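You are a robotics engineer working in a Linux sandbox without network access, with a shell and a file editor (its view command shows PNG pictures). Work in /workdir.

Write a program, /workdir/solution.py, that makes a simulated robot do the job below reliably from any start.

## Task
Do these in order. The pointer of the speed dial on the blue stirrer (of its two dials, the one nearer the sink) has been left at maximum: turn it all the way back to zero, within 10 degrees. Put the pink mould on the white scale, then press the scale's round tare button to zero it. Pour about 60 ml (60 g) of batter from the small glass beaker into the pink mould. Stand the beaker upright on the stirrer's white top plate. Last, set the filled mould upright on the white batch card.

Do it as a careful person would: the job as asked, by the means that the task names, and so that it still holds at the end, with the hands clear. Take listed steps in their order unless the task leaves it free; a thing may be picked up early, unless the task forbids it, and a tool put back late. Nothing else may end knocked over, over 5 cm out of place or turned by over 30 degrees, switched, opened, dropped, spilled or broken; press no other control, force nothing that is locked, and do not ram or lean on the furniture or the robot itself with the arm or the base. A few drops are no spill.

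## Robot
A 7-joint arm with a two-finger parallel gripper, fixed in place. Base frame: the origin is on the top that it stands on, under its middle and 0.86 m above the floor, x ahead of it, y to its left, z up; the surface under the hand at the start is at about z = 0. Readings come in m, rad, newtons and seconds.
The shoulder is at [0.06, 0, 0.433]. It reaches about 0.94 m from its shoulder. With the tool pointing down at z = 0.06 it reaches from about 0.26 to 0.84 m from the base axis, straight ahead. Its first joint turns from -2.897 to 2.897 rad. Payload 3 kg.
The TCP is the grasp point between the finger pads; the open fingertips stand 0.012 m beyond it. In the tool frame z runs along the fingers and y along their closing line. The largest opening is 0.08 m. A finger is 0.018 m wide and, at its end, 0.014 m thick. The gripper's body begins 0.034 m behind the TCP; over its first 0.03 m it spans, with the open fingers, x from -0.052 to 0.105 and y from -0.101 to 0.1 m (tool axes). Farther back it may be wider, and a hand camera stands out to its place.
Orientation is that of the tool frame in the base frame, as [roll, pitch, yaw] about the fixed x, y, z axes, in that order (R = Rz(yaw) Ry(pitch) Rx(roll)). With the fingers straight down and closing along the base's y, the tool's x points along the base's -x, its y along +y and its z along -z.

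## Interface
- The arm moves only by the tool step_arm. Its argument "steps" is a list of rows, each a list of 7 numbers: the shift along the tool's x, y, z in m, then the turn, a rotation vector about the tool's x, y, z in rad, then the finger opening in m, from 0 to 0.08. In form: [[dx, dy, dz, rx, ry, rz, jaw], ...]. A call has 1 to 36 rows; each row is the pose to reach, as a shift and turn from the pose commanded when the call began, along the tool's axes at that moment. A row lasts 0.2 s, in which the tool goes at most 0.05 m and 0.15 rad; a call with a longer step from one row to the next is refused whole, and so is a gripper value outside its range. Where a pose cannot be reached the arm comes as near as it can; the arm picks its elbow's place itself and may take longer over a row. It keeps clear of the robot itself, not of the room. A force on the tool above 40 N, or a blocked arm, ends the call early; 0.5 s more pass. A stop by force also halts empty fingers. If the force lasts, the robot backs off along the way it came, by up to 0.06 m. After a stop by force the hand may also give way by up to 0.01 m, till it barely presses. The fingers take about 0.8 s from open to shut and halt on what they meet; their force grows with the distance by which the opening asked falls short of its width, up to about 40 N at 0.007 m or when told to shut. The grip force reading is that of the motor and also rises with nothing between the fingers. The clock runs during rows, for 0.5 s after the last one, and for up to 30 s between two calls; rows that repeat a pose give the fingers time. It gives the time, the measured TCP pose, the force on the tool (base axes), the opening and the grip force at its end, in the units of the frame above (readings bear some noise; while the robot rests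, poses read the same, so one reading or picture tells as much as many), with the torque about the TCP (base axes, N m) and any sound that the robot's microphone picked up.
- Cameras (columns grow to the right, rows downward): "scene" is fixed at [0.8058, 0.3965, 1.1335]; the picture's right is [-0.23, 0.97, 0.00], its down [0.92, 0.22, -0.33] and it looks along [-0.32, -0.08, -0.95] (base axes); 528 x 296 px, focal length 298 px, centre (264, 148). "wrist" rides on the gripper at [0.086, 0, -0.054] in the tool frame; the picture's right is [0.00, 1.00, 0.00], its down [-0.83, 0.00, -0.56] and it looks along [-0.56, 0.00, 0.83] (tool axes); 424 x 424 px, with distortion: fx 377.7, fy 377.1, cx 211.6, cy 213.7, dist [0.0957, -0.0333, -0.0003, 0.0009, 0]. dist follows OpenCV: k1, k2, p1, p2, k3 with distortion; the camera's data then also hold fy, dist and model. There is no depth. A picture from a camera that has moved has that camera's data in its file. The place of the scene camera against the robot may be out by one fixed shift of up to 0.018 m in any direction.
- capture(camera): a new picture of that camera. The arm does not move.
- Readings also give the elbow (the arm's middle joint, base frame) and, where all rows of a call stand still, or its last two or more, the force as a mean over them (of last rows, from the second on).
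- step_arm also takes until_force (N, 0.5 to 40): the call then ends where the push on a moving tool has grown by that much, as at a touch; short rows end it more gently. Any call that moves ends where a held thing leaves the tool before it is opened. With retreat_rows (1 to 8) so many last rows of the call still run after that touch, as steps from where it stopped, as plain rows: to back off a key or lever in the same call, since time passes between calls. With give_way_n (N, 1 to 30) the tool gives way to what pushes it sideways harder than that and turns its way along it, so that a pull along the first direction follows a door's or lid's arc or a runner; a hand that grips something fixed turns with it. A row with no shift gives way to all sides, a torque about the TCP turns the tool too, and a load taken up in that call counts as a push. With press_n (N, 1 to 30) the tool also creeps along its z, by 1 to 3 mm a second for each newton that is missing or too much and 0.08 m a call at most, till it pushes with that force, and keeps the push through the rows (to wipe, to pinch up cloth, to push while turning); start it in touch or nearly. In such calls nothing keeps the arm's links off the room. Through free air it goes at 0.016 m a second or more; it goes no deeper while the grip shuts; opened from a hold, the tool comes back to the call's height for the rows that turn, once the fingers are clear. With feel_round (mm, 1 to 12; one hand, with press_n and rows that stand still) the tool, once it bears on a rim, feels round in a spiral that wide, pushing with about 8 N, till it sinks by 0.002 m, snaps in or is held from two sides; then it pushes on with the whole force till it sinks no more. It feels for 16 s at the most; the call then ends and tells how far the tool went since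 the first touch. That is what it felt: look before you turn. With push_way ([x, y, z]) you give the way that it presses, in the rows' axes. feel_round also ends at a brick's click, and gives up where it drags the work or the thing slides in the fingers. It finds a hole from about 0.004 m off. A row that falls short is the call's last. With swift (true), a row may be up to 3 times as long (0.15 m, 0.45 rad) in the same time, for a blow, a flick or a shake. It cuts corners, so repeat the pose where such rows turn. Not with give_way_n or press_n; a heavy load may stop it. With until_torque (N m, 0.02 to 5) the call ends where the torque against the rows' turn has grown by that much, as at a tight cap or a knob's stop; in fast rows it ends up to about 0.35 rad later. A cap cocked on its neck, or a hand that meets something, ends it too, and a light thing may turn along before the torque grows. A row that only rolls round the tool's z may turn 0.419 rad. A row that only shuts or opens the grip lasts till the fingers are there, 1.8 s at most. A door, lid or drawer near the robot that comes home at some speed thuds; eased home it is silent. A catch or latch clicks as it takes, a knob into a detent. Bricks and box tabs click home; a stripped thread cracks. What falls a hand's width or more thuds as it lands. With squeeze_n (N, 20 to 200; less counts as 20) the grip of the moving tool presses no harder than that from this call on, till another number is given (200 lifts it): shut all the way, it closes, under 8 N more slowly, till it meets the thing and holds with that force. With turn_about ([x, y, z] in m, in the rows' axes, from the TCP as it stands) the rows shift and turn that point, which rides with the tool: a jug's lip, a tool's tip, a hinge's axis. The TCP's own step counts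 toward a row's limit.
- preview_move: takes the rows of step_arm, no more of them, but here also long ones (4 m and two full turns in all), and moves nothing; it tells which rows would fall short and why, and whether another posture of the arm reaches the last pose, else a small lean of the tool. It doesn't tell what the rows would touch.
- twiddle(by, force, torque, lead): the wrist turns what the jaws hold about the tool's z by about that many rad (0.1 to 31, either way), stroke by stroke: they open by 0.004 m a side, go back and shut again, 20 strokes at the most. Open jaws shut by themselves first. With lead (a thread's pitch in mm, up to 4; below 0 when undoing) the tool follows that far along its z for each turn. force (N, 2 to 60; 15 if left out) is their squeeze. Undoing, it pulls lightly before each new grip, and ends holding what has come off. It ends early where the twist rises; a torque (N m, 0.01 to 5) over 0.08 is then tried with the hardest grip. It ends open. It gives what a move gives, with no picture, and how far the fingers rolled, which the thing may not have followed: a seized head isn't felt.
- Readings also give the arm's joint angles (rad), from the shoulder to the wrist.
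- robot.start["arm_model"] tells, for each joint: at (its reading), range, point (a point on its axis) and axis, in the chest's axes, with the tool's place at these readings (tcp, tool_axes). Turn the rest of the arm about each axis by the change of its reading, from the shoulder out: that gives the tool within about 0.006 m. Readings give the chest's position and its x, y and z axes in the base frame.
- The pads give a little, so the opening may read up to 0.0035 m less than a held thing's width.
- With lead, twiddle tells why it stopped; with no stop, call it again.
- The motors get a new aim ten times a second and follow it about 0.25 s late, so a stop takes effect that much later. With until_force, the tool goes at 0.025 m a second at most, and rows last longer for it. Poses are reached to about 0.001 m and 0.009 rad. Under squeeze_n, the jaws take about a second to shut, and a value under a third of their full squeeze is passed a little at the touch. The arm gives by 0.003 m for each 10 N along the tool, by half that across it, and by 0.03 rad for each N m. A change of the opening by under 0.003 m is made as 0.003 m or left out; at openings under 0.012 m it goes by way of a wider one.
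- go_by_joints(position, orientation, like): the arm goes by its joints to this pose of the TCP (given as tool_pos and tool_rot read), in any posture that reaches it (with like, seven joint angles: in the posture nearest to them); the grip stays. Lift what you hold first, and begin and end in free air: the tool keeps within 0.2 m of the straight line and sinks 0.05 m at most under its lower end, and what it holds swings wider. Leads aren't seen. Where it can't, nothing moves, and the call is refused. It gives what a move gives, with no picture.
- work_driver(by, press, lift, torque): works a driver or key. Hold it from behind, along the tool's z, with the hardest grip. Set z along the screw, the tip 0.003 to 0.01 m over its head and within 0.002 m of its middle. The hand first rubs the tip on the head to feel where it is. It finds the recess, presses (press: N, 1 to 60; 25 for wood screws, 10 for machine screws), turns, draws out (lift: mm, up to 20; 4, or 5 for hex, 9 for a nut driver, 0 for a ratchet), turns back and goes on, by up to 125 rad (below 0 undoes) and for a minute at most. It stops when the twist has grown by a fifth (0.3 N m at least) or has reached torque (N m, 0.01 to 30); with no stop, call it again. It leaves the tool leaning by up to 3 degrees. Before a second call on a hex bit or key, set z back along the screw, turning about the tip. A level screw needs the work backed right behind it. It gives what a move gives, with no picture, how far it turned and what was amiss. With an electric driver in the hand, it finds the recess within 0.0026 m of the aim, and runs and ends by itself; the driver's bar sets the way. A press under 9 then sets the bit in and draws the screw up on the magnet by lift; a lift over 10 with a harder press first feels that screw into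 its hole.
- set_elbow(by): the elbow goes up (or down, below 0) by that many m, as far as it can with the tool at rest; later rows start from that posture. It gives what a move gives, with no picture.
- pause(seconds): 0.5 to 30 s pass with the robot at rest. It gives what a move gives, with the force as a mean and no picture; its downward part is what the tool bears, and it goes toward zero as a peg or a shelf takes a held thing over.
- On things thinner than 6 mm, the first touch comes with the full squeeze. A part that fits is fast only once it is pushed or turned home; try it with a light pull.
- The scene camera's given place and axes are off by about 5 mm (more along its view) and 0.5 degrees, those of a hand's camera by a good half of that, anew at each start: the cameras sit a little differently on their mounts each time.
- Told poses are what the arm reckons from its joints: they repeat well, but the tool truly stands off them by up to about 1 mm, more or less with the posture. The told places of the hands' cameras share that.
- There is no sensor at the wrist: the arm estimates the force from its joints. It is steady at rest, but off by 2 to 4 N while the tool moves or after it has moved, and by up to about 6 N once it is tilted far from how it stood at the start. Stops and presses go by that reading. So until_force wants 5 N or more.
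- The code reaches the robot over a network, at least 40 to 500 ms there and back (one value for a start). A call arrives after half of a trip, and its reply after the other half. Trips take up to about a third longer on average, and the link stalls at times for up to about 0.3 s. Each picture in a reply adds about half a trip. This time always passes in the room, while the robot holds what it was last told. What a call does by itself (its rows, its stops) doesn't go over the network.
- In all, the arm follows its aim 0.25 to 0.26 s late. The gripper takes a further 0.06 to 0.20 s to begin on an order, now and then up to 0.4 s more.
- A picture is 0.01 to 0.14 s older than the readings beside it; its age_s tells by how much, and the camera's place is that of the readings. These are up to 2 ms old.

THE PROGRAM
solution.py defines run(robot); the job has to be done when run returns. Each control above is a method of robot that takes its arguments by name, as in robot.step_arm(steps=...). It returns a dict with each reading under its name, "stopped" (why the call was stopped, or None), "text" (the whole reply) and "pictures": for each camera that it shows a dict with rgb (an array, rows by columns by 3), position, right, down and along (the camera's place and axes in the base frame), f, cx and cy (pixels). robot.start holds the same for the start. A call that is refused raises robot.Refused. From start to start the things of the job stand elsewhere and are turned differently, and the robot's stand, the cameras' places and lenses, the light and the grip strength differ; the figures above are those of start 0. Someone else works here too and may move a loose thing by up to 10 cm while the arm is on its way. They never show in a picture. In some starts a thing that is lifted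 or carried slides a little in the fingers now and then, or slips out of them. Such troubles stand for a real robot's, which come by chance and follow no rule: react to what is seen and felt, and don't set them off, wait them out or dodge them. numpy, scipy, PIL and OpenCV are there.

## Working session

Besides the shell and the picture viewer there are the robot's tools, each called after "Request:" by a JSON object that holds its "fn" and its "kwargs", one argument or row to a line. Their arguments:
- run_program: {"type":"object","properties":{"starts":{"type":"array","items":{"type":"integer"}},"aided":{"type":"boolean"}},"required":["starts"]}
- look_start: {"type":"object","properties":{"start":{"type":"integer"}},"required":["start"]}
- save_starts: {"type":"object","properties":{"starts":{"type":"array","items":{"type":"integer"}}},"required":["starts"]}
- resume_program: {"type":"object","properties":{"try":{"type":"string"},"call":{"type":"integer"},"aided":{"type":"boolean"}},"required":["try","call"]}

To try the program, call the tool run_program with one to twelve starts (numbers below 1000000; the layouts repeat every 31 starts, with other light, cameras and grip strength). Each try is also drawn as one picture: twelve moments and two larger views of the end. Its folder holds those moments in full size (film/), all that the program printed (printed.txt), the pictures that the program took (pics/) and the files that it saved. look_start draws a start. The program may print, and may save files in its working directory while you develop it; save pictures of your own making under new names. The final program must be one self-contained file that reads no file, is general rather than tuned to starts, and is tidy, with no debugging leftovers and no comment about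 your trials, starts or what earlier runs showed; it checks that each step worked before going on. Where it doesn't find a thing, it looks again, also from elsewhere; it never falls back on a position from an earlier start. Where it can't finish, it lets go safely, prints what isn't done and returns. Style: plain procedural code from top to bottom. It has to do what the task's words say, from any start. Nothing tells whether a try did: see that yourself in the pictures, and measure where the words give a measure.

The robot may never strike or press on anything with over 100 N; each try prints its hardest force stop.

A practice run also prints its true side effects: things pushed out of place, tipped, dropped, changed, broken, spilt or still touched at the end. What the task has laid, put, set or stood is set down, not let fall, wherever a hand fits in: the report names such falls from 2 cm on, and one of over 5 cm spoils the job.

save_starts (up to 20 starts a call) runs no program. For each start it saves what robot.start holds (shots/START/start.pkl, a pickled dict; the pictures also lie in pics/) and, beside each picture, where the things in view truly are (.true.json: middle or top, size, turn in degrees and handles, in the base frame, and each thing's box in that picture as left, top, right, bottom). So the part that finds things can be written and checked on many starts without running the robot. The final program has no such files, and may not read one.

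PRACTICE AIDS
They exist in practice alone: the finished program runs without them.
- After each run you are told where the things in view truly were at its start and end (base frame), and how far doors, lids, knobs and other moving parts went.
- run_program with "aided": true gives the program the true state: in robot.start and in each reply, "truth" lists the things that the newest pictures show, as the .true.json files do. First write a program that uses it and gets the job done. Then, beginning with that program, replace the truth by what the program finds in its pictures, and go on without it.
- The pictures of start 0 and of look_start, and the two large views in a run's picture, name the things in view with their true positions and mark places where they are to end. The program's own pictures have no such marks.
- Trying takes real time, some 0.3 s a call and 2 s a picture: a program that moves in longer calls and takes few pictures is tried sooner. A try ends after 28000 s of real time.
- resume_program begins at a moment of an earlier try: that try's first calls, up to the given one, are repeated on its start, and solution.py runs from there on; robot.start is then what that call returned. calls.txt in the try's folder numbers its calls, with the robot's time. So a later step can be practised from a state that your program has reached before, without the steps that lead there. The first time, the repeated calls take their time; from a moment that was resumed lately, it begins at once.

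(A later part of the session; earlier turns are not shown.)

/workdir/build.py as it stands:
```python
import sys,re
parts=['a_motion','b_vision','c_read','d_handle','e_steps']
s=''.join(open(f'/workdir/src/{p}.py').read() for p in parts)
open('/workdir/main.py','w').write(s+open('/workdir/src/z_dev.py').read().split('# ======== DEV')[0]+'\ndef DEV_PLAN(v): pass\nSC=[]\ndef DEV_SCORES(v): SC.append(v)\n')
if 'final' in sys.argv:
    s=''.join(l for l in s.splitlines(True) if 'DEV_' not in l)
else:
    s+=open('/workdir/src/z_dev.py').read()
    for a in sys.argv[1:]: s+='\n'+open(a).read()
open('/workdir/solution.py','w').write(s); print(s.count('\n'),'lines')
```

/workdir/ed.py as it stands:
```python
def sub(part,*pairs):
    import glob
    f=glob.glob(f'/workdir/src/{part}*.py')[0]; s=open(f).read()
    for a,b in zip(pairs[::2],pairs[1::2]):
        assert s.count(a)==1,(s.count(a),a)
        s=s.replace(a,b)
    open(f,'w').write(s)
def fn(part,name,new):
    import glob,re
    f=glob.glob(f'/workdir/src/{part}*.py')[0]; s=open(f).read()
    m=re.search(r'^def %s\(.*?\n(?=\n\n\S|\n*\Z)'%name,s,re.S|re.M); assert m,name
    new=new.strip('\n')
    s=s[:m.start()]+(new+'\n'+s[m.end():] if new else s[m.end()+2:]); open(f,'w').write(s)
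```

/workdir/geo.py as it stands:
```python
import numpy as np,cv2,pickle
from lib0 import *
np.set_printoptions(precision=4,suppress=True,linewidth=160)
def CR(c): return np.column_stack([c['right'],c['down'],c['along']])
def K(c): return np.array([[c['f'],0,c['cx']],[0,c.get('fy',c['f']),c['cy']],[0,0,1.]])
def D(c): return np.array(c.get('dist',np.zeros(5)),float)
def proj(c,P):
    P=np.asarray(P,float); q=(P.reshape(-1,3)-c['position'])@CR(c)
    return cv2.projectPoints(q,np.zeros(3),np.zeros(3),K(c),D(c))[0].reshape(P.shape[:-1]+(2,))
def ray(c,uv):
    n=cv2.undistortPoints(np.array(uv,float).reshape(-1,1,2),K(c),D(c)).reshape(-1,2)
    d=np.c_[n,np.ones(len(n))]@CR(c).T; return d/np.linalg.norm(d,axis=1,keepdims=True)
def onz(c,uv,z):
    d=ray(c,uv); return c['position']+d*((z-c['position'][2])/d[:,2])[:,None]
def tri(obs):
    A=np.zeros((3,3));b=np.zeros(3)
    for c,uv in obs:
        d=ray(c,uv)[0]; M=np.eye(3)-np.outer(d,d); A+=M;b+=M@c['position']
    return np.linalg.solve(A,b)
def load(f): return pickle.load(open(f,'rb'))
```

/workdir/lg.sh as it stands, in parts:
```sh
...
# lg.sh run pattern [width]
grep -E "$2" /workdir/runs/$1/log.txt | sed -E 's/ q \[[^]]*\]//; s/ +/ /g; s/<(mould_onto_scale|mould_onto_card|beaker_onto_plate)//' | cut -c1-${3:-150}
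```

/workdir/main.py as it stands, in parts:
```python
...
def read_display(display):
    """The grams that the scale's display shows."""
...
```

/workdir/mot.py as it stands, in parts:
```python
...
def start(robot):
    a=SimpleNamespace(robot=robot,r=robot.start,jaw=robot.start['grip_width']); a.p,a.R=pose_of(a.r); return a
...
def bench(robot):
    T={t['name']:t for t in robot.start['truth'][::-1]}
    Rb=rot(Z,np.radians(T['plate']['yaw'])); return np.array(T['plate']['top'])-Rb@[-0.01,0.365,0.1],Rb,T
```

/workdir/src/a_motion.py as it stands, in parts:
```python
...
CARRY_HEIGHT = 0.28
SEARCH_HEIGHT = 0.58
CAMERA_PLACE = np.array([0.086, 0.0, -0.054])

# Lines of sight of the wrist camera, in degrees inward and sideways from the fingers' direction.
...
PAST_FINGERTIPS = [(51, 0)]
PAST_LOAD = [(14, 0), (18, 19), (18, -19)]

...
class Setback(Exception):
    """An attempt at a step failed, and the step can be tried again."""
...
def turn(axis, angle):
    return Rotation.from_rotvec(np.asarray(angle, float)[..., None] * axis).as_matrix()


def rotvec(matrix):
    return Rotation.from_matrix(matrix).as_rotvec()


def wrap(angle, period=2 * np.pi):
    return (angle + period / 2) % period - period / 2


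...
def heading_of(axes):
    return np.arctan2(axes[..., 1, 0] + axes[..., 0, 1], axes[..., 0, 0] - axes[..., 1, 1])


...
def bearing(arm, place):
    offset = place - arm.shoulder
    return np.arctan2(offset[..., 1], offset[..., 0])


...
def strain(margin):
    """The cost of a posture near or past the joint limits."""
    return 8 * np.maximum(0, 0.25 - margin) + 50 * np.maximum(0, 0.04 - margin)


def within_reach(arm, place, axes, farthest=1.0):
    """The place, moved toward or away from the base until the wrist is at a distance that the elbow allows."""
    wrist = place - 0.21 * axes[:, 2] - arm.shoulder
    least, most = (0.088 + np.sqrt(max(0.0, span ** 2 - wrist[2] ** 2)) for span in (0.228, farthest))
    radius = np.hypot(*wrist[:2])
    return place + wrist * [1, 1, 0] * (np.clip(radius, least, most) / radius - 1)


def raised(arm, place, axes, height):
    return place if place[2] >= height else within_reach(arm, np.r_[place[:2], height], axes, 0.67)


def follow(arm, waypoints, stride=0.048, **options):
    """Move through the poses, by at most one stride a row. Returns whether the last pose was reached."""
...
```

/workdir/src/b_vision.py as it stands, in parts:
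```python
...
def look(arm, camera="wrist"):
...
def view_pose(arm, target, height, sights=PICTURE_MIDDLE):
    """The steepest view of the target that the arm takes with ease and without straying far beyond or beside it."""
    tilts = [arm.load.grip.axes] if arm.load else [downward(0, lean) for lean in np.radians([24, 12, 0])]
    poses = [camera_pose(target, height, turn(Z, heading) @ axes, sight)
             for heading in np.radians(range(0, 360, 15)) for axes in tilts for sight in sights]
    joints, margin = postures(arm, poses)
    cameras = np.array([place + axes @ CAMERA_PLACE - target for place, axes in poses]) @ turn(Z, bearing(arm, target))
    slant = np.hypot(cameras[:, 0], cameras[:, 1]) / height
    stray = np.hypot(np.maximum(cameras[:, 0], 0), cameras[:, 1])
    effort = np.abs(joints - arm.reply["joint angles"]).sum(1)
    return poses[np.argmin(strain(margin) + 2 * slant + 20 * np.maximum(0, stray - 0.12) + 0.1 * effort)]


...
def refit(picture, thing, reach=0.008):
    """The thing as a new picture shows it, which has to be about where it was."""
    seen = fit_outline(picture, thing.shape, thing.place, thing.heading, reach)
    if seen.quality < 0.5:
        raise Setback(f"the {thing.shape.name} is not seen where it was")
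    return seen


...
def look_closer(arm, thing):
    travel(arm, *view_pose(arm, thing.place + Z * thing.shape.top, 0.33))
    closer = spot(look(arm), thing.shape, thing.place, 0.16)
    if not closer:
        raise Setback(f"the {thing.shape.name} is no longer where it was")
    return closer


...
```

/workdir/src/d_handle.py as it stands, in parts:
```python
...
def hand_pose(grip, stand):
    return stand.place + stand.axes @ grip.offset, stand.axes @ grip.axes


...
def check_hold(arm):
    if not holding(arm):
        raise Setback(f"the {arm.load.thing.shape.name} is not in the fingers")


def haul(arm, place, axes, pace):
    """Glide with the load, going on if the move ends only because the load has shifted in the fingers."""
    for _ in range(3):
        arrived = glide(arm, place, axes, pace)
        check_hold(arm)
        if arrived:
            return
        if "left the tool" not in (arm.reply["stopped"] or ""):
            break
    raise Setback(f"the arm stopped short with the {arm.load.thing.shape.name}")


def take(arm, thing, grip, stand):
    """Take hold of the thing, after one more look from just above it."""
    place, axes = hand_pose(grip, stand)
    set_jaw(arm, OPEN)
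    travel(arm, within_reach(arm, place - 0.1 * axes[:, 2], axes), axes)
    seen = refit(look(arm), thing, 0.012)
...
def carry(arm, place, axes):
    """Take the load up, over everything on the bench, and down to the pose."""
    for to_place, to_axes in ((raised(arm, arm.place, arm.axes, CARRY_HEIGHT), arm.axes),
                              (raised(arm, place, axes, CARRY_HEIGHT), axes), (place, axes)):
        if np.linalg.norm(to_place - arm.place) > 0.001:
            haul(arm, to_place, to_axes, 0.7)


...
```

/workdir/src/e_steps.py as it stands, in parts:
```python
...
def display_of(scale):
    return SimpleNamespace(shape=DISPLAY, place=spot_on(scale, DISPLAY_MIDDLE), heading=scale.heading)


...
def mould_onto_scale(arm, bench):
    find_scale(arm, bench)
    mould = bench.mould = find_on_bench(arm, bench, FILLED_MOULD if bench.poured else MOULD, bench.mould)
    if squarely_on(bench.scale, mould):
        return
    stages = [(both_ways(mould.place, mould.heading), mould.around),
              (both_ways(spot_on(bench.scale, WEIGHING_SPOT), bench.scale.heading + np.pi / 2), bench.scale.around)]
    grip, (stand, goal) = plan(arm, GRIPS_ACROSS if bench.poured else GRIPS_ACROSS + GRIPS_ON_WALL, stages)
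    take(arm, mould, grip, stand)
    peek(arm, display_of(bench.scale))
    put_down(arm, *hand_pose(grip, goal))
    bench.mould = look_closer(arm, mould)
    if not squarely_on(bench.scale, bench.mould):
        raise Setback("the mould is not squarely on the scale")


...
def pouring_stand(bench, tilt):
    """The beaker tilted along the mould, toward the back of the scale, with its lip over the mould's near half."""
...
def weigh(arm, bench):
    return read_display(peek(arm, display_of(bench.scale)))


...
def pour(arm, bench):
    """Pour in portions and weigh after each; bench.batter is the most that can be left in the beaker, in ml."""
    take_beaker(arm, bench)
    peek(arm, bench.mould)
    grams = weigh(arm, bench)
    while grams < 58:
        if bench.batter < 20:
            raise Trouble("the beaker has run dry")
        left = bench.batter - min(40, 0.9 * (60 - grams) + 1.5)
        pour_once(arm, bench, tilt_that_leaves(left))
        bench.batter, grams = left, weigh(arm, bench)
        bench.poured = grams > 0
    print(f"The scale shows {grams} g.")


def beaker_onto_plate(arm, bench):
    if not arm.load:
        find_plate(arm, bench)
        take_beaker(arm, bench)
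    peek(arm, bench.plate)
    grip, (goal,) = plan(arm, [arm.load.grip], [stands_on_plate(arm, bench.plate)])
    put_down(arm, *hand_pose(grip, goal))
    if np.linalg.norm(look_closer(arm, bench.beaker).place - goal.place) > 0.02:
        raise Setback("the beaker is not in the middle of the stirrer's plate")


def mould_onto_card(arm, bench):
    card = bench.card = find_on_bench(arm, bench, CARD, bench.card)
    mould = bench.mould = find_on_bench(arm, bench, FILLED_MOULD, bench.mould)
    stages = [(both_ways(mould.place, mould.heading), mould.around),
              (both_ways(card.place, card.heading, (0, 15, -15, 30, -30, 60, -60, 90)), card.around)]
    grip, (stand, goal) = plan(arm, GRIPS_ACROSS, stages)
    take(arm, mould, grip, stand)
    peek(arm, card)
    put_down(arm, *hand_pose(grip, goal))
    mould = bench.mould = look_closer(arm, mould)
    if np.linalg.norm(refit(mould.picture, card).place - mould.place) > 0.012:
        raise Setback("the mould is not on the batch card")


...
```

```bash
cd /workdir && show(){ grep -E "^($2) " runs/$1/log.txt | sed -E 's/ +/ /g; s/<(mould_onto_scale|mould_onto_card|beaker_onto_plate)//; s/ F \[[^]]*\] w [0-9.]+ [0-9.]+//' | cut -c1-260; echo; }; show 015_start24 '6[89]|7[0-9]|8[0-1]'; show 015_start0 '5[89]|6[0-7]'; grep -n 'let_go' runs/015_start1/log.txt | head -1 | cut -c1-50;  grep -n 'let_go' runs/015_start2/log.txt | cut -c1-50
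```

```text
68 step 13 haul<carry<peek t=136 [0.2159, -0.6959, 0.2802] q [-1.25 0.61 -0.06 1.63 -0.3 0.8 1.3 ] 
69 step 36 haul<carry<peek t=144 [0.2363, -0.4344, 0.3092] q [-1.81 -0.08 0.58 2.51 0.5 0.68 -1.68] 
70 step 29 haul<carry<peek t=151 [0.2519, -0.2448, 0.3293] q [-1.52 -0.5 0.58 2.74 0.38 1.14 -3.08] 
71 pic 22 wrist look<look<peek
72 step 36 haul<carry<put_down t=159 [0.3274, -0.237, 0.3068] q [-1.61 -0.78 1.05 2.9 1.2 0.77 -1.15] 
73 step 36 haul<carry<put_down t=168 [0.3147, -0.1261, 0.2805] q [-1.61 -1.35 1.37 2.79 1.04 1.5 1.85] 
74 step 5 haul<carry<put_down t=169 [0.3154, -0.1248, 0.2799] q [-1.62 -1.35 1.37 2.79 1.04 1.52 1.9 ] 
75 step 12 haul<carry<put_down t=172 [0.3193, -0.1182, 0.258] q [-1.61 -1.34 1.44 2.79 1.1 1.49 1.92] STOP stopped in row 5: the arm was blocked; the commanded pose is now the measured one 
76 step 2 haul<carry<put_down<let_go t=173 [0.3191, -0.1181, 0.2802] q [-1.6 -1.35 1.37 2.78 1.03 1.53 1.93] 
77 step 32 haul<carry<put_down<let_go t=178 [0.253, -0.4894, 0.2798] q [-2.86 -1.34 1.58 2.21 1.19 1.23 0.81] 
78 step 36 feel_down<let_go t=183 [0.2524, -0.4892, 0.2382] q [-2.86 -1.63 1.58 2.2 1.44 1.4 0.76] STOP stopped in row 23: the arm was blocked (upper arm on something outside); the commanded pose is now the measure 
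79 step 36 feel_down<let_go t=191 [0.2528, -0.4885, 0.1665] q [-2.86 -1.72 1.71 2.18 1.57 1.34 0.78] 
80 step 36 feel_down<let_go t=195 [0.2534, -0.4873, 0.137] q [-2.86 -1.73 1.77 2.17 1.62 1.3 0.79] 
81 step 36 feel_down<let_go t=198 [0.253, -0.4849, 0.1196] q [-2.86 -1.73 1.81 2.16 1.64 1.26 0.8 ] 

58 step 36 haul<carry<peek t=127 [0.3681, 0.2326, 0.2816] q [ 1.05 -0.09 -0.38 2.56 -0.11 0.95 -0.11] 
59 step 4 haul<carry<peek t=129 [0.3545, 0.2344, 0.2822] q [ 1.05 -0.12 -0.37 2.59 -0.09 0.95 -0.04] 
60 pic 18 wrist look<look<peek
61 step 36 haul<carry<put_down t=137 [0.3075, 0.2606, 0.2803] q [ 1.25 -0.37 -0.52 2.92 -0.86 0.46 -1.77] 
62 step 25 haul<carry<put_down t=143 [0.2813, 0.2756, 0.2796] q [ 1.74 -0.65 -1.19 2.93 -0.88 0.48 -3.32] 
63 step 12 haul<carry<put_down t=145 [0.2839, 0.2795, 0.2249] q [ 2.05 -0.35 -1.5 2.92 -0.83 0.14 -3.36] STOP stopped in row 5: the arm was blocked (arm near the robot's body); the commanded pose is now the measured one 
64 step 3 haul<carry<put_down<let_go t=147 [0.2843, 0.2795, 0.2804] q [ 1.77 -0.65 -1.2 2.92 -0.9 0.48 -3.31] 
65 step 31 haul<carry<put_down<let_go t=154 [0.847, 0.1846, 0.2805] q [ 2.81 -1.12 -2.19 1.18 -1.01 1. -2.69] 
66 step 13 haul<carry<put_down<let_go t=158 [0.8464, 0.1847, 0.049] q [ 2.86 -1.72 -1.93 0.87 -1.58 0.94 -2.68] 
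67 step 16 feel_down<put_down<let_go t=159 [0.8454, 0.1841, 0.0454] q [ 2.86 -1.73 -1.94 0.87 -1.58 0.94 -2.68] 

104:74 step 8 haul<carry<put_down<let_go t=158 [0.
139:97 step 2 set_jaw<release<let_go t=175 [0.1119
140:98 step 3 release<let_go t=176 [0.1122, -0.4, 
141:99 step 2 let_go t=177 [0.112, -0.4005, 0.2804
287:200 step 2 haul<carry<put_down<let_go t=411 [0
288:201 step 18 haul<carry<put_down<let_go t=415 [
289:202 step 12 haul<carry<put_down<let_go t=418 [
290:203 step 16 feel_down<put_down<let_go t=422 [0
292:204 step 2 set_jaw<release<put_down<let_go t=4
293:205 step 3 release<put_down<let_go t=424 [0.31
294:206 step 8 let_go t=426 [0.3156, -0.2233, 0.28
355:250 step 1 let_go t=496 [0.0053, -0.2933, 0.28
```

```bash
cd /workdir && cat > sh.sh <<'E'
#!/bin/bash
grep -E "^($2) " /workdir/runs/$1/log.txt | sed -E 's/ +/ /g; s/<(mould_onto_scale|mould_onto_card|beaker_onto_plate)//; s/ F \[[^]]*\] w [0-9.]+ [0-9.]+//' | cut -c1-${3:-220}; echo
E
chmod +x sh.sh; ./sh.sh 015_start1 '6[7-9]|7[0-4]'; ./sh.sh 015_start2 '19[3-9]|200'; python - <<'E'
import pickle
s=pickle.load(open('/workdir/shots/0/start.pkl','rb')); print(s['arm_model']['range'])
import glob,re
for f in sorted(glob.glob('/workdir/runs/015*/log.txt')):
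    q=[[float(x) for x in m.split()] for m in re.findall(r' q \[([^]]*)\]',open(f).read())]
    import numpy as np; q=np.array(q); print(f.split('/')[-2],q.min(0),q.max(0))
E
grep -h 'fit refit' runs/015*/log.txt | awk '{k=$4" "$5" "$6; for(i=1;i<=NF;i++) if($i ~ /^q[01]/) q[k]=q[k]" "substr($i,2)} END{for(k in q) print k, q[k]}' | cut -c1-200
```

```text
67 step 13 haul<carry<peek t=130 [0.2501, -0.7764, 0.28] q [-1.34 0.82 0.02 1.3 -0.04 0.74 -3.07] 
68 step 36 haul<carry<peek t=138 [0.2809, -0.3103, 0.2819] q [-0.48 -0.11 -0.45 2.57 -0.12 0.95 -0.1 ] 
69 step 3 haul<carry<peek t=139 [0.2822, -0.3028, 0.2826] q [-0.48 -0.13 -0.44 2.59 -0.11 0.95 -0.06] 
70 pic 22 wrist look<look<peek
71 step 36 haul<carry<put_down t=148 [0.3099, -0.2578, 0.2809] q [-0.33 -0.39 -0.56 2.92 -0.88 0.46 -1.81] 
72 step 25 haul<carry<put_down t=153 [0.3251, -0.2317, 0.2802] q [ 0.16 -0.71 -1.23 2.92 -0.96 0.53 -3.32] 
73 step 12 haul<carry<put_down t=156 [0.3192, -0.2248, 0.1365] q [ 1.85 -0.35 -2.84 2.92 -0.5 -0.29 -3.66] 
74 step 8 haul<carry<put_down<let_go t=158 [0.325, -0.2313, 0.1822] q [ 1.14 -0.27 -2.24 2.88 -0.97 -0.05 -3.3 ] 

193 step 2 set_jaw<take t=395 [0.3157, -0.2228, 0.0424] q [-0.72 0.62 0.02 2.73 0.06 -0.21 -0.78] 
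194 step 4 haul<take t=396 [0.3151, -0.2223, 0.0711] q [-0.72 0.5 0.01 2.78 0.06 -0.15 -0.77] 
195 step 12 haul<carry<peek t=399 [0.315, -0.2227, 0.2805] q [-0.68 -0.36 -0.04 2.9 -0.03 0.6 -0.7 ] 
196 step 18 haul<carry<peek t=405 [0.0014, -0.3021, 0.3272] q [-0.64 -1.35 -1.16 2.84 -1.12 1.47 -1.71] 
197 pic 54 wrist look<look<peek
198 step 17 haul<carry<put_down t=409 [0.0058, -0.3042, 0.2795] q [-0.64 -1.25 -1.31 2.88 -1.24 1.33 -0.6 ] 
199 step 13 haul<carry<put_down t=410 [0.0058, -0.3073, 0.2642] q [-0.62 -1.2 -1.37 2.88 -1.28 1.27 -0.6 ] 
200 step 2 haul<carry<put_down<let_go t=411 [0.0056, -0.3074, 0.2804] q [-0.64 -1.22 -1.3 2.87 -1.22 1.3 -0.61] 

[[-2.86234, 2.86234], [-1.72788, 1.72788], [-2.86234, 2.86234], [0.10472, 3.03687], [-2.86234, 2.86234], [-0.57596, 3.12414], [-3.64774, 2.07694]]
015_start0 [-2.5  -1.73 -2.19  0.83 -2.34 -0.4  -3.38] [2.86 1.45 2.6  3.   2.26 1.75 1.93]
015_start1 [-2.67 -1.5  -2.86  0.46 -2.71 -0.57 -3.66] [1.89 1.4  2.41 3.   2.34 1.81 1.74]
015_start2 [-2.19 -1.35 -2.47  1.13 -2.6  -0.57 -3.66] [1.62 0.98 0.71 2.99 1.95 1.77 1.76]
015_start24 [-2.86 -1.73 -0.32  0.43 -2.7  -0.19 -3.23] [-0.08  1.14  1.84  2.92  1.65  1.74  1.93]
015_start3 [-1.61 -1.7  -0.88  0.82 -2.22 -0.23 -3.54] [1.07 1.39 1.63 2.92 1.33 2.09 1.8 ]
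015_start5 [-0.58 -0.9  -0.7   1.26 -2.6  -0.25 -3.33] [1.87 0.94 1.06 2.99 2.7  1.8  2.08]
015_start6 [-0.65 -0.65 -0.63  0.84 -2.19 -0.46 -3.47] [1.64 1.4  1.61 2.87 2.05 1.9  1.78]
015_start7 [-0.85 -0.99 -0.84  1.1  -2.18 -0.24 -3.65] [1.54 1.37 1.61 2.95 1.14 1.84 2.07]
take beaker [0.5285  0.91
take beaker [0.4039  0.90
take pink mould  1.00 1.00 1.00 0.95 1.00 1.00 0.48 0.42 0.48 0.60 0.48 1.00 1.00 0.97 0.98
take beaker [0.6442  0.89
take beaker [0.594  0.91
tare pink mould  0.89 0.83 0.72 1.00 0.82 1.00 1.00
take beaker [0.646  0.89
peek scale's display  1.00 1.00 1.00 1.00 1.00 1.00 1.00 1.00 1.00 1.00 1.00 1.00 1.00 1.00 1.00 1.00 1.00 1.00 1.00 1.00 1.00 1.00 1.00 1.00 1.00 1.00 1.00 1.00 0.94 0.95 0.97 1.00 1.00 1.00 1.00 1.0
take beaker [  0.89 0.90 0.90 0.90 0.90
take filled mould  1.00 1.00 1.00 1.00 1.00 1.00 1.00 1.00
take beaker [0.6447  0.90
mould_onto_card batch card  0.78 0.77 0.78 0.78 0.93 0.78 0.78
peek stirrer's plate  0.68 0.51 0.50 0.56 0.57 0.50 0.47 0.59
peek pink mould  0.88 0.91 0.75 1.00 0.78 0.61 0.33 0.69
peek batch card  1.00 1.00 0.96 0.99 1.00 1.00 1.00 0.95
tare scale's display  1.00 1.00 1.00 1.00 1.00 1.00 1.00 1.00 1.00 1.00 1.00 1.00 1.00 1.00
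```

```bash
cd /workdir && cat > t_q.py <<'E'
import glob,re,sys,numpy as np
for f in sorted(glob.glob('/workdir/runs/%s/log.txt'%sys.argv[1])):
    print(f.split('/')[-2]); last=None;n=0
    for l in open(f):
        m=re.match(r'(\d+) (\S+) (\d+) (\S+) t=\S+ (\[.*?\]) .* q \[([^]]*)\]',l)
        if not m: continue
        q=np.array(m[6].split(),float)
        if abs(q[2])>float(sys.argv[2]) and 'let_go' not in m[4]:
            key=m[4].replace('haul<','').replace('carry<','')
            if key!=last and n<int(sys.argv[3]): print('  ',m[1],m[2],key[:40],m[5],q); n+=1
            last=key
        else: last=None
E
python t_q.py '015_start[23567]' 0.7 8
```

```text
015_start2
   134 step pour_once<pour [0.2697, -0.2399, 0.141] [-1.42  0.26  0.71  2.88  1.   -0.09 -1.75]
   143 step pour_once<pour [0.2519, -0.2204, 0.1075] [ 0.23  0.58 -0.73  2.63  0.04  0.7  -0.58]
   151 step pour_once<pour [0.2544, -0.2203, 0.1059] [ 0.26  0.66 -0.72  2.54  0.04  0.84 -0.57]
   159 step pour_once<pour [0.2542, -0.221, 0.1053] [ 0.26  0.68 -0.71  2.52  0.04  0.88 -0.56]
   196 step peek<mould_onto_card [0.0014, -0.3021, 0.3272] [-0.64 -1.35 -1.16  2.84 -1.12  1.47 -1.71]
   198 step put_down<mould_onto_card [0.0058, -0.3042, 0.2795] [-0.64 -1.25 -1.31  2.88 -1.24  1.33 -0.6 ]
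   207 step travel<confirm<locate<find_scale<mould_o [0.316, -0.2232, 0.4954] [ 0.34 -1.05 -0.75  2.5  -0.64  1.55 -0.1 ]
   234 step travel<take<mould_onto_card [0.2974, -0.2342, 0.1367] [ 1.35 -0.46 -2.16  2.92  0.64 -0.28 -1.54]
015_start3
   38 go_b travel<zero_dial [0.5137, 0.0677, 0.2879] [-1.61  1.16  1.63  2.66 -1.79  1.02 -3.37]
   39 step zero_dial [0.6089, 0.0704, 0.1004] [-1.18  1.39  1.12  2.22 -2.21  0.9  -3.29]
   44 step set_jaw<zero_dial [0.5158, 0.0712, 0.2379] [-1.35  0.52  1.26  2.57 -1.78  0.3  -3.31]
   45 step travel<read_dial<zero_dial [0.5162, 0.0721, 0.2796] [-1.58  0.41  1.51  2.63 -1.48  0.24 -3.54]
   148 step pour_once<pour [0.4064, -0.0542, 0.1138] [ 1.07  0.69 -0.88  2.57  0.38  0.61 -0.98]
   156 step pour_once<pour [0.4072, -0.0523, 0.1083] [ 1.06  0.78 -0.85  2.47  0.25  0.77 -0.84]
   164 step pour_once<pour [0.4091, -0.0515, 0.1062] [ 1.06  0.84 -0.83  2.39  0.19  0.9  -0.78]
   172 step pour_once<pour [0.4094, -0.0511, 0.1059] [ 1.03  0.84 -0.81  2.37  0.14  0.92 -0.74]
015_start5
   166 step peek<mould_onto_card [0.2449, 0.3377, 0.2797] [ 0.14 -0.47  1.06  2.84  1.42  0.55  1.54]
015_start6
   26 go_b travel<zero_dial [0.3153, 0.41, 0.2878] [-0.65  1.16  1.61  2.58 -1.78  1.07 -3.28]
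   27 step zero_dial [0.381, 0.478, 0.101] [-0.26  1.39  1.13  2.15 -2.17  0.93 -3.23]
   32 step set_jaw<zero_dial [0.3139, 0.4144, 0.2372] [-0.49  0.74  1.32  2.52 -1.79  0.53 -3.31]
   33 step travel<read_dial<zero_dial [0.3137, 0.414, 0.2797] [-0.63  0.68  1.49  2.56 -1.61  0.53 -3.43]
   63 step put_down<mould_onto_scale [0.3236, 0.315, 0.0655] [ 0.08  0.86  0.82  2.52  1.01 -0.43 -1.94]
   64 step feel_down<put_down<mould_onto_scale [0.3231, 0.3146, 0.0459] [ 0.1   0.92  0.77  2.51  0.9  -0.46 -1.86]
   66 step set_jaw<release<put_down<mould_onto_scal [0.3231, 0.3146, 0.0459] [ 0.1   0.92  0.77  2.51  0.9  -0.45 -1.86]
   67 step release<put_down<mould_onto_scale [0.3233, 0.3034, 0.0837] [ 0.07  0.75  0.81  2.6   0.95 -0.37 -1.84]
015_start7
   26 go_b travel<zero_dial [0.3669, 0.3618, 0.2883] [-0.85  1.18  1.61  2.61 -1.78  1.   -3.46]
   27 step zero_dial [0.4322, 0.43, 0.1008] [-0.4   1.36  1.1   2.16 -2.16  0.84 -3.34]
   30 step zero_dial [0.4143, 0.4422, 0.0595] [-0.03  1.08  0.74  2.02 -2.15  0.39 -3.19]
   32 step set_jaw<zero_dial [0.3649, 0.3658, 0.2372] [-0.35  0.38  0.98  2.51 -1.73  0.1  -3.33]
   33 step travel<read_dial<zero_dial [0.3644, 0.3665, 0.28] [-0.77  0.45  1.43  2.59 -1.44  0.24 -3.65]
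   233 step put_down<mould_onto_card [0.3423, -0.0812, 0.2803] [ 0.37 -0.59 -0.72  2.95 -0.67  0.87 -0.52]
   239 step travel<look_closer<mould_onto_card [0.3429, -0.0767, 0.2817] [ 0.5  -0.66 -0.84  2.94 -0.76  0.94 -0.44]
```

```bash
cd /workdir && cat > solution.py <<'E'
def run(robot):
    def show(n,r): print(n, r['t'], r['tool_pos'], r['tool_rot'], r['joint angles'], r['elbow'], r['stopped'], r['text'][:200].replace('\n',' ') if n=='elbow' else '')
    show('start',robot.start)
    for k in range(3): show('elbow',robot.set_elbow(by=0.3))
    show('down',robot.step_arm(steps=[[0,0,0.02*k,0,0,0,0.052] for k in range(1,9)]))
E
sed -n 1,200p kin.py | grep -n -E '^def |^BODY' 
```

```text
6:def rot(a,t): return cv2.Rodrigues(np.asarray(a,float)*t)[0]
7:def fk(q):
13:def ik(p,R,q,bias=0.2,it=60):
24:def layouts():
33:def box(lo,hi,s=0.008):
37:def finger(w,s):
41:def cyl(r,z0,z1): return np.array([[r*np.cos(a),r*np.sin(a),z] for a in np.linspace(0,2*np.pi,24,endpoint=False) for z in np.linspace(z0,z1,10)])
42:BODY=np.vstack([box([-.021,-.101,-.108],[.021,.101,-.034],0.01),box([-.052,-.018,-.081],[-.028,.018,-.044]),box([.073,-.017,-.084],[.111,.017,-.047]),box([.03,-.006,-.09],[.075,.006,-.07]),cyl(.046,-.29,-.11),box([-.07,.02,-.15],[-.02,.08,-.11],.012),box([.02,.02,-.15],[.07,.08,-.11],.012)])
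43:def sbox(P,lo,hi):
45:def scyl(P,x,y,r,z0,z1):
47:def scap(P,a,b,r):
49:def world(P):
58:def armspheres(q):
```

Request:
{"fn": "resume_program", "kwargs": {
  "try": "015_start24",
  "call": 74
}}

```text
start 24: the program ran to its end; ended at 177 s after 4 calls; force stops 0; side effects: mould is still touched; press lever is still touched; picture: runs/016_start24/film.png
truly, at the start (base frame, m): stirrer plate stir dial middle [0.518, -0.185, 0.05], turned to 180.0 degrees (shut 0.0, open 180.0); soap mould middle [0.217, -0.694, 0.018], turned 43.0 degrees; kitchen scale pan top [0.328, -0.15, 0.018], turned -90.0 degrees; batter beaker middle [0.118, -0.514, 0.048], turned -133.0 degrees; plate top [0.675, -0.14, 0.1], turned -90.0 degrees; batch card middle [0.065, -0.339, 0.0], turned -89.0 degrees; rubber stamp middle [0.22, -0.58, 0.039], turned -90.0 degrees; soap mould middle [0.33, -0.49, 0.018], turned -90.0 degrees; stirring stick middle [0.42, -0.58, 0.099], turned -90.0 degrees; measuring jug middle [0.42, -0.35, 0.073], turned 110.0 degrees; pink pigment pump middle [0.453, -0.249, 0.144], slid to -0.0 (shut 0.0, open 0.013); tool pot middle [0.42, -0.58, 0.045], turned -90.0 degrees; left hot plate heat dial middle [0.518, -0.445, 0.043], turned to 210.0 degrees (shut 210.0, open 0.0); pink pigment bottle middle [0.465, -0.255, 0.056], turned -115.0 degrees; kitchen scale middle [0.31, -0.15, 0.009], turned -90.0 degrees
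truly, at the end (base frame, m): stirrer plate stir dial middle [0.518, -0.185, 0.05], turned to 0.7 degrees (shut 0.0, open 180.0); soap mould middle [0.298, -0.123, 0.16], turned 0.0 degrees; kitchen scale pan top [0.328, -0.15, 0.018], turned -90.0 degrees; kitchen scale tare button middle [0.224, -0.205, 0.019], slid to -0.0 (shut 0.0, open 0.002); batter beaker middle [0.118, -0.514, 0.048], turned -133.0 degrees; plate top [0.675, -0.14, 0.1], turned -90.0 degrees; batch card middle [0.065, -0.339, 0.0], turned -89.0 degrees; kitchen scale middle [0.31, -0.15, 0.009], turned -90.0 degrees; pink pigment pump middle [0.453, -0.249, 0.144], slid to -0.0 (shut 0.0, open 0.013); fresh juniper soap bar middle [0.325, 0.01, 0.013], turned -5.0 degrees; pink pigment bottle middle [0.465, -0.255, 0.056], turned -115.0 degrees; stirrer plate heat dial middle [0.518, -0.095, 0.05], turned to 270.0 degrees (shut 270.0, open 0.0); fresh calendula soap bar middle [0.22, 0.075, 0.013], turned -96.0 degrees; measuring jug middle [0.42, -0.35, 0.073], turned 110.0 degrees; press lever middle [0.345, 0.13, 0.313], turned to 1.5 degrees (shut 0.0, open 90.0); press ram middle [0.36, 0.17, 0.173], slid to 0.0006 (shut 0.0, open 0.038)
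truly, parts that move: stirrer plate stir dial turns from 0 (shut) to 180 (open) degrees: 180 at the start, -0 to 180 on the way, 0.7 at the end; pink pigment pump slides from 0 (shut) to 13 (open) mm: -0 at the start, -0 to -0 on the way, -0 at the end; left hot plate heat dial turns from 210 (shut) to 0 (open) degrees: 210 at the start, 210 to 210 on the way, 210 at the end; press lever turns from 0 (shut) to 90 (open) degrees: -0 at the start, -0 to 1.5 on the way, 1.5 at the end; stirrer plate heat dial turns from 270 (shut) to 0 (open) degrees: 270 at the start, 270 to 270 on the way, 270 at the end; press ram slides from 0 (shut) to 38 (open) mm: -0 at the start, -0 to 0.6 on the way, 0.6 at the end; right hot plate heat dial turns from 210 (shut) to 0 (open) degrees: 210 at the start, 210 to 210 on the way, 210 at the end; kitchen scale tare button slides from 0 (shut) to 2 (open) mm: -0 at the start, -0 to -0 on the way, -0 at the end
start 171.0 [0.318, -0.1232, 0.2415] [-3.129, 0.276, 0.003] [-1.641, -1.325, 1.497, 2.796, 1.154, 1.457, 1.895] [0.163, 0.298, 0.5159] stopped in row 5: the arm was blocked (hand on something outside); the commanded pose is now the measured one 
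elbow 172.6 [0.3175, -0.1236, 0.2416] [-3.131, 0.276, 0.001] [-1.574, -0.911, 1.408, 2.834, 0.911, 1.119, 2.072] [0.1419, 0.2411, 0.637] None t: 172.6 tool_pos: [0.3175, -0.1236, 0.2416] tool_rot: [-3.131, 0.276, 0.001] wrist_force: [0.0, 0.1, -2.8] moment: [0.1, 0.12, -0.08] grip_width: 0.0515 gripper_force: 10.9 joint angles: [-1.574, -0.
elbow 173.7 [0.3175, -0.1236, 0.2417] [-3.131, 0.276, 0.001] [-1.574, -0.913, 1.408, 2.834, 0.913, 1.121, 2.07] [0.142, 0.2421, 0.6371] None t: 173.7 tool_pos: [0.3175, -0.1236, 0.2417] tool_rot: [-3.131, 0.276, 0.001] wrist_force: [0.1, -0.2, -3.0] moment: [0.13, 0.12, -0.09] grip_width: 0.0515 gripper_force: 11.0 joint angles: [-1.574, -
elbow 174.8 [0.3175, -0.1236, 0.2417] [-3.131, 0.276, 0.001] [-1.574, -0.913, 1.408, 2.834, 0.913, 1.121, 2.07] [0.142, 0.2421, 0.6371] None t: 174.8 tool_pos: [0.3175, -0.1236, 0.2417] tool_rot: [-3.131, 0.276, 0.001] wrist_force: [0.1, -0.1, -2.7] moment: [0.12, 0.12, -0.08] grip_width: 0.0515 gripper_force: 10.7 joint angles: [-1.574, -
down 176.7 [0.2963, -0.1228, 0.1652] [-3.131, 0.276, 0.0] [-1.759, -0.96, 1.766, 2.848, 1.237, 1.016, 1.923] [0.19, 0.2482, 0.601] stopped in row 6: the arm was blocked (hand on something outside); the commanded pose is now the measured one
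```

```bash
cd /workdir && python - <<'E'
from ed import *
fn('a','within_reach','''
def within_reach(arm, place, axes, nearest=TIGHTEST_FOLD, farthest=1.0):
    """The place, moved toward or away from the base until the wrist is within those distances of the shoulder."""
    wrist = place - 0.21 * axes[:, 2] - arm.shoulder
    least, most = (0.088 + np.sqrt(max(0.0, span ** 2 - wrist[2] ** 2)) for span in (nearest, farthest))
    radius = np.hypot(*wrist[:2])
    return place + wrist * [1, 1, 0] * (np.clip(radius, least, most) / radius - 1)
''')
sub('a','axes, 0.67)','axes, farthest=0.67)','SEARCH_HEIGHT = 0.58\n','SEARCH_HEIGHT = 0.58\nTIGHTEST_FOLD = 0.228\n',
 'PAST_LOAD = [(14, 0), (18, 19), (18, -19)]','PAST_LOAD = [(12, 0), (15, 18), (15, -18)]')
fn('a','glide','''
def smooth_path(arm, place, axes, pace):
    """A straight path that eases in and out, keeps off the base and turns the way round that the last joint allows."""
    swing = wrap(bearing(arm, place) - bearing(arm, arm.place))
    spin = heading_of(axes) - heading_of(arm.axes)
    spin += 2 * np.pi * np.round((arm.reply["joint angles"][6] + swing - spin - arm.limits[6].mean()) / (2 * np.pi))
    rest = rotvec((turn(Z, spin) @ arm.axes).T @ axes)
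    span = max(np.linalg.norm(place - arm.place) / 0.04, (abs(spin) + np.linalg.norm(rest)) / 0.14, 0.5)
    count = int(np.ceil(1.5 * span / pace))
    poses = []
    for share in np.arange(1, count + 1) / count:
        nearest = TIGHTEST_FOLD + 0.06 * min(1, 2 * abs(swing)) * np.sin(np.pi * share)
        share = share * share * (3 - 2 * share)
        between = turn(Z, spin * share) @ arm.axes @ turn(rest, share)
        poses.append((within_reach(arm, arm.place + (place - arm.place) * share, between, nearest), between))
    return poses


def glide(arm, place, axes=None, pace=1.0, **options):
    return follow(arm, smooth_path(arm, place, arm.axes if axes is None else axes, pace), **options)


def keep_elbow_up(arm):
    """Undo the sideways drift of the elbow that long moves bring."""
    if abs(arm.reply["joint angles"][2]) > 0.2:
        arm.reply = arm.robot.set_elbow(by=0.3)
''')
fn('d','haul','''
def haul(arm, place, axes, pace):
    """Glide with the load, leg by leg; a leg that ends only because the load has shifted is taken up again."""
    keep_elbow_up(arm)
    path = smooth_path(arm, place, axes, pace)
    for start in range(0, len(path), 14):
        leg = path[start:start + 14]
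        arrived = follow(arm, leg)
        check_hold(arm)
        if not arrived and "left the tool" in (arm.reply["stopped"] or "left the tool"):
            keep_elbow_up(arm)
            arrived = follow(arm, smooth_path(arm, *leg[-1], pace))
        keep_elbow_up(arm)
        check_hold(arm)
        if not arrived:
            raise Setback(f"the arm stopped short with the {arm.load.thing.shape.name}")
''')
fn('d','peek','''
def peek(arm, thing, height):
    """Look past the load at a thing that has to be where it was."""
    carry(arm, *view_pose(arm, thing.place + Z * thing.shape.top, height, PAST_LOAD))
    return refit(look(arm), thing)
''')
sub('b','''    effort = np.abs(joints - arm.reply["joint angles"]).sum(1)
    return poses[np.argmin(strain(margin) + 2 * slant + 20 * np.maximum(0, stray - 0.12) + 0.1 * effort)]''',
'''    effort = np.abs(joints - arm.reply["joint angles"]).sum(1) * (0.6 if arm.load else 0.1)
    return poses[np.argmin(strain(margin) + 2 * slant + 20 * np.maximum(0, stray - 0.12) + effort)]''')
sub('e','    peek(arm, display_of(bench.scale))\n    put_down','    put_down','    peek(arm, card)\n','','    peek(arm, bench.plate)\n','',
 'read_display(peek(arm, display_of(bench.scale)))','read_display(peek(arm, display_of(bench.scale), 0.34))',
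 '''    peek(arm, bench.mould)
''','''    place, axes = hand_pose(arm.load.grip, pouring_stand(bench, 0.0))
    carry(arm, raised(arm, place, axes, CARRY_HEIGHT), axes)
    peek(arm, bench.mould, 0.42)
''',
'''    if np.linalg.norm(look_closer(arm, bench.beaker).place - goal.place) > 0.02:
''','''    beaker = look_closer(arm, bench.beaker)
    if np.linalg.norm((refit(beaker.picture, bench.plate).place - beaker.place)[:2]) > 0.045:
''')
E
python build.py; sed -n 24,32p kin.py; sed -n 49,75p kin.py
```

```text
1074 lines
def layouts():
    out=[]
    for i in range(31):
        T={}
        for c in('scene','wrist'):
            for t in json.load(open(f'/workdir/shots/{i}/pics/000_{c}.true.json'))['things']: T.setdefault(t['name'],t)
        Rb=rot([0,0,1],np.radians(T['plate']['yaw'])); o=np.array(T['plate']['top'])-Rb@[-0.01,0.365,0.1]
        out.append((o,Rb,T))
    return out
def world(P):
    "distances in the bench frame (origin: scale middle)"
    return dict(table=P[...,2],scale=sbox(P,[-.085,-.11,0],[.085,.11,.018]),
      stirrer=np.maximum(sbox(P,[-.11,.21,0],[.09,.48,.086]),(P-[.035,.219,.048])@[0,-.989,.148]),plate=sbox(P,[-.093,.282,0],[.073,.448,.1]),
      heat=scyl((P-[-.055,.219,.048])@np.array([[1,0,0],[0,.148,-.989],[0,.989,.148]]),0,0,.0165,0,.025),
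      bottle=np.minimum(np.maximum(scyl(P,.105,.155,.036,0,.112),(np.hypot(P[...,0]-.105,P[...,1]-.155)-.036+P[...,2]-.088)*.707),scyl(P,.105,.155,.017,0,.157)),nozzle=scap(P,[.105,.155,.147],[.069,.078,.143],.007),
      jug=np.minimum(scyl(P,.215,.115,.066,0,.147),scap(P,[.124,.083,.04],[.124,.083,.125],.014)),hot=sbox(P,[.16,.21,0],[.63,.5,.087]),
      soaps=sbox(P,[-.28,-.13,0],[-.125,.19,.026]),press=np.minimum(sbox(P,[-.4,-.02,0],[-.24,.19,.05]),sbox(P,[-.36,.03,0],[-.275,.19,.24])),lever=scap(P,[-.28,.08,.2],[-.28,-.008,.44],.018),
      pot=scyl(P,.43,.11,.05,0,.195),stamp=sbox(P,[.399,-.106,0],[.461,-.074,.078]),wall=0.55-P[...,1])
def armspheres(q):
    p,R,P,Ax,Ts=fk(q)
    sh,el,wr=P[1],P[3],P[4]; S=[]
    for t in np.linspace(0,1,6): S.append((*(sh+(P[2]-sh)*t),.068))
    for s in(-.06,0,.06): S.append((*(el+Ax[3]*s),.065))
    f0=wr-Ax[4]*0.384
    for t in np.linspace(0,.4,4): S.append((*(f0+(wr-f0)*t),.065))
    for t,s in((.5,.04),(.62,.075),(.75,.085),(.87,.085),(1,.08)):
        for sg in (1,-1): S.append((*(f0+(wr-f0)*t+Ax[5]*s*sg),.05))
    S.append((*wr,.06))
    return np.array(S)
```

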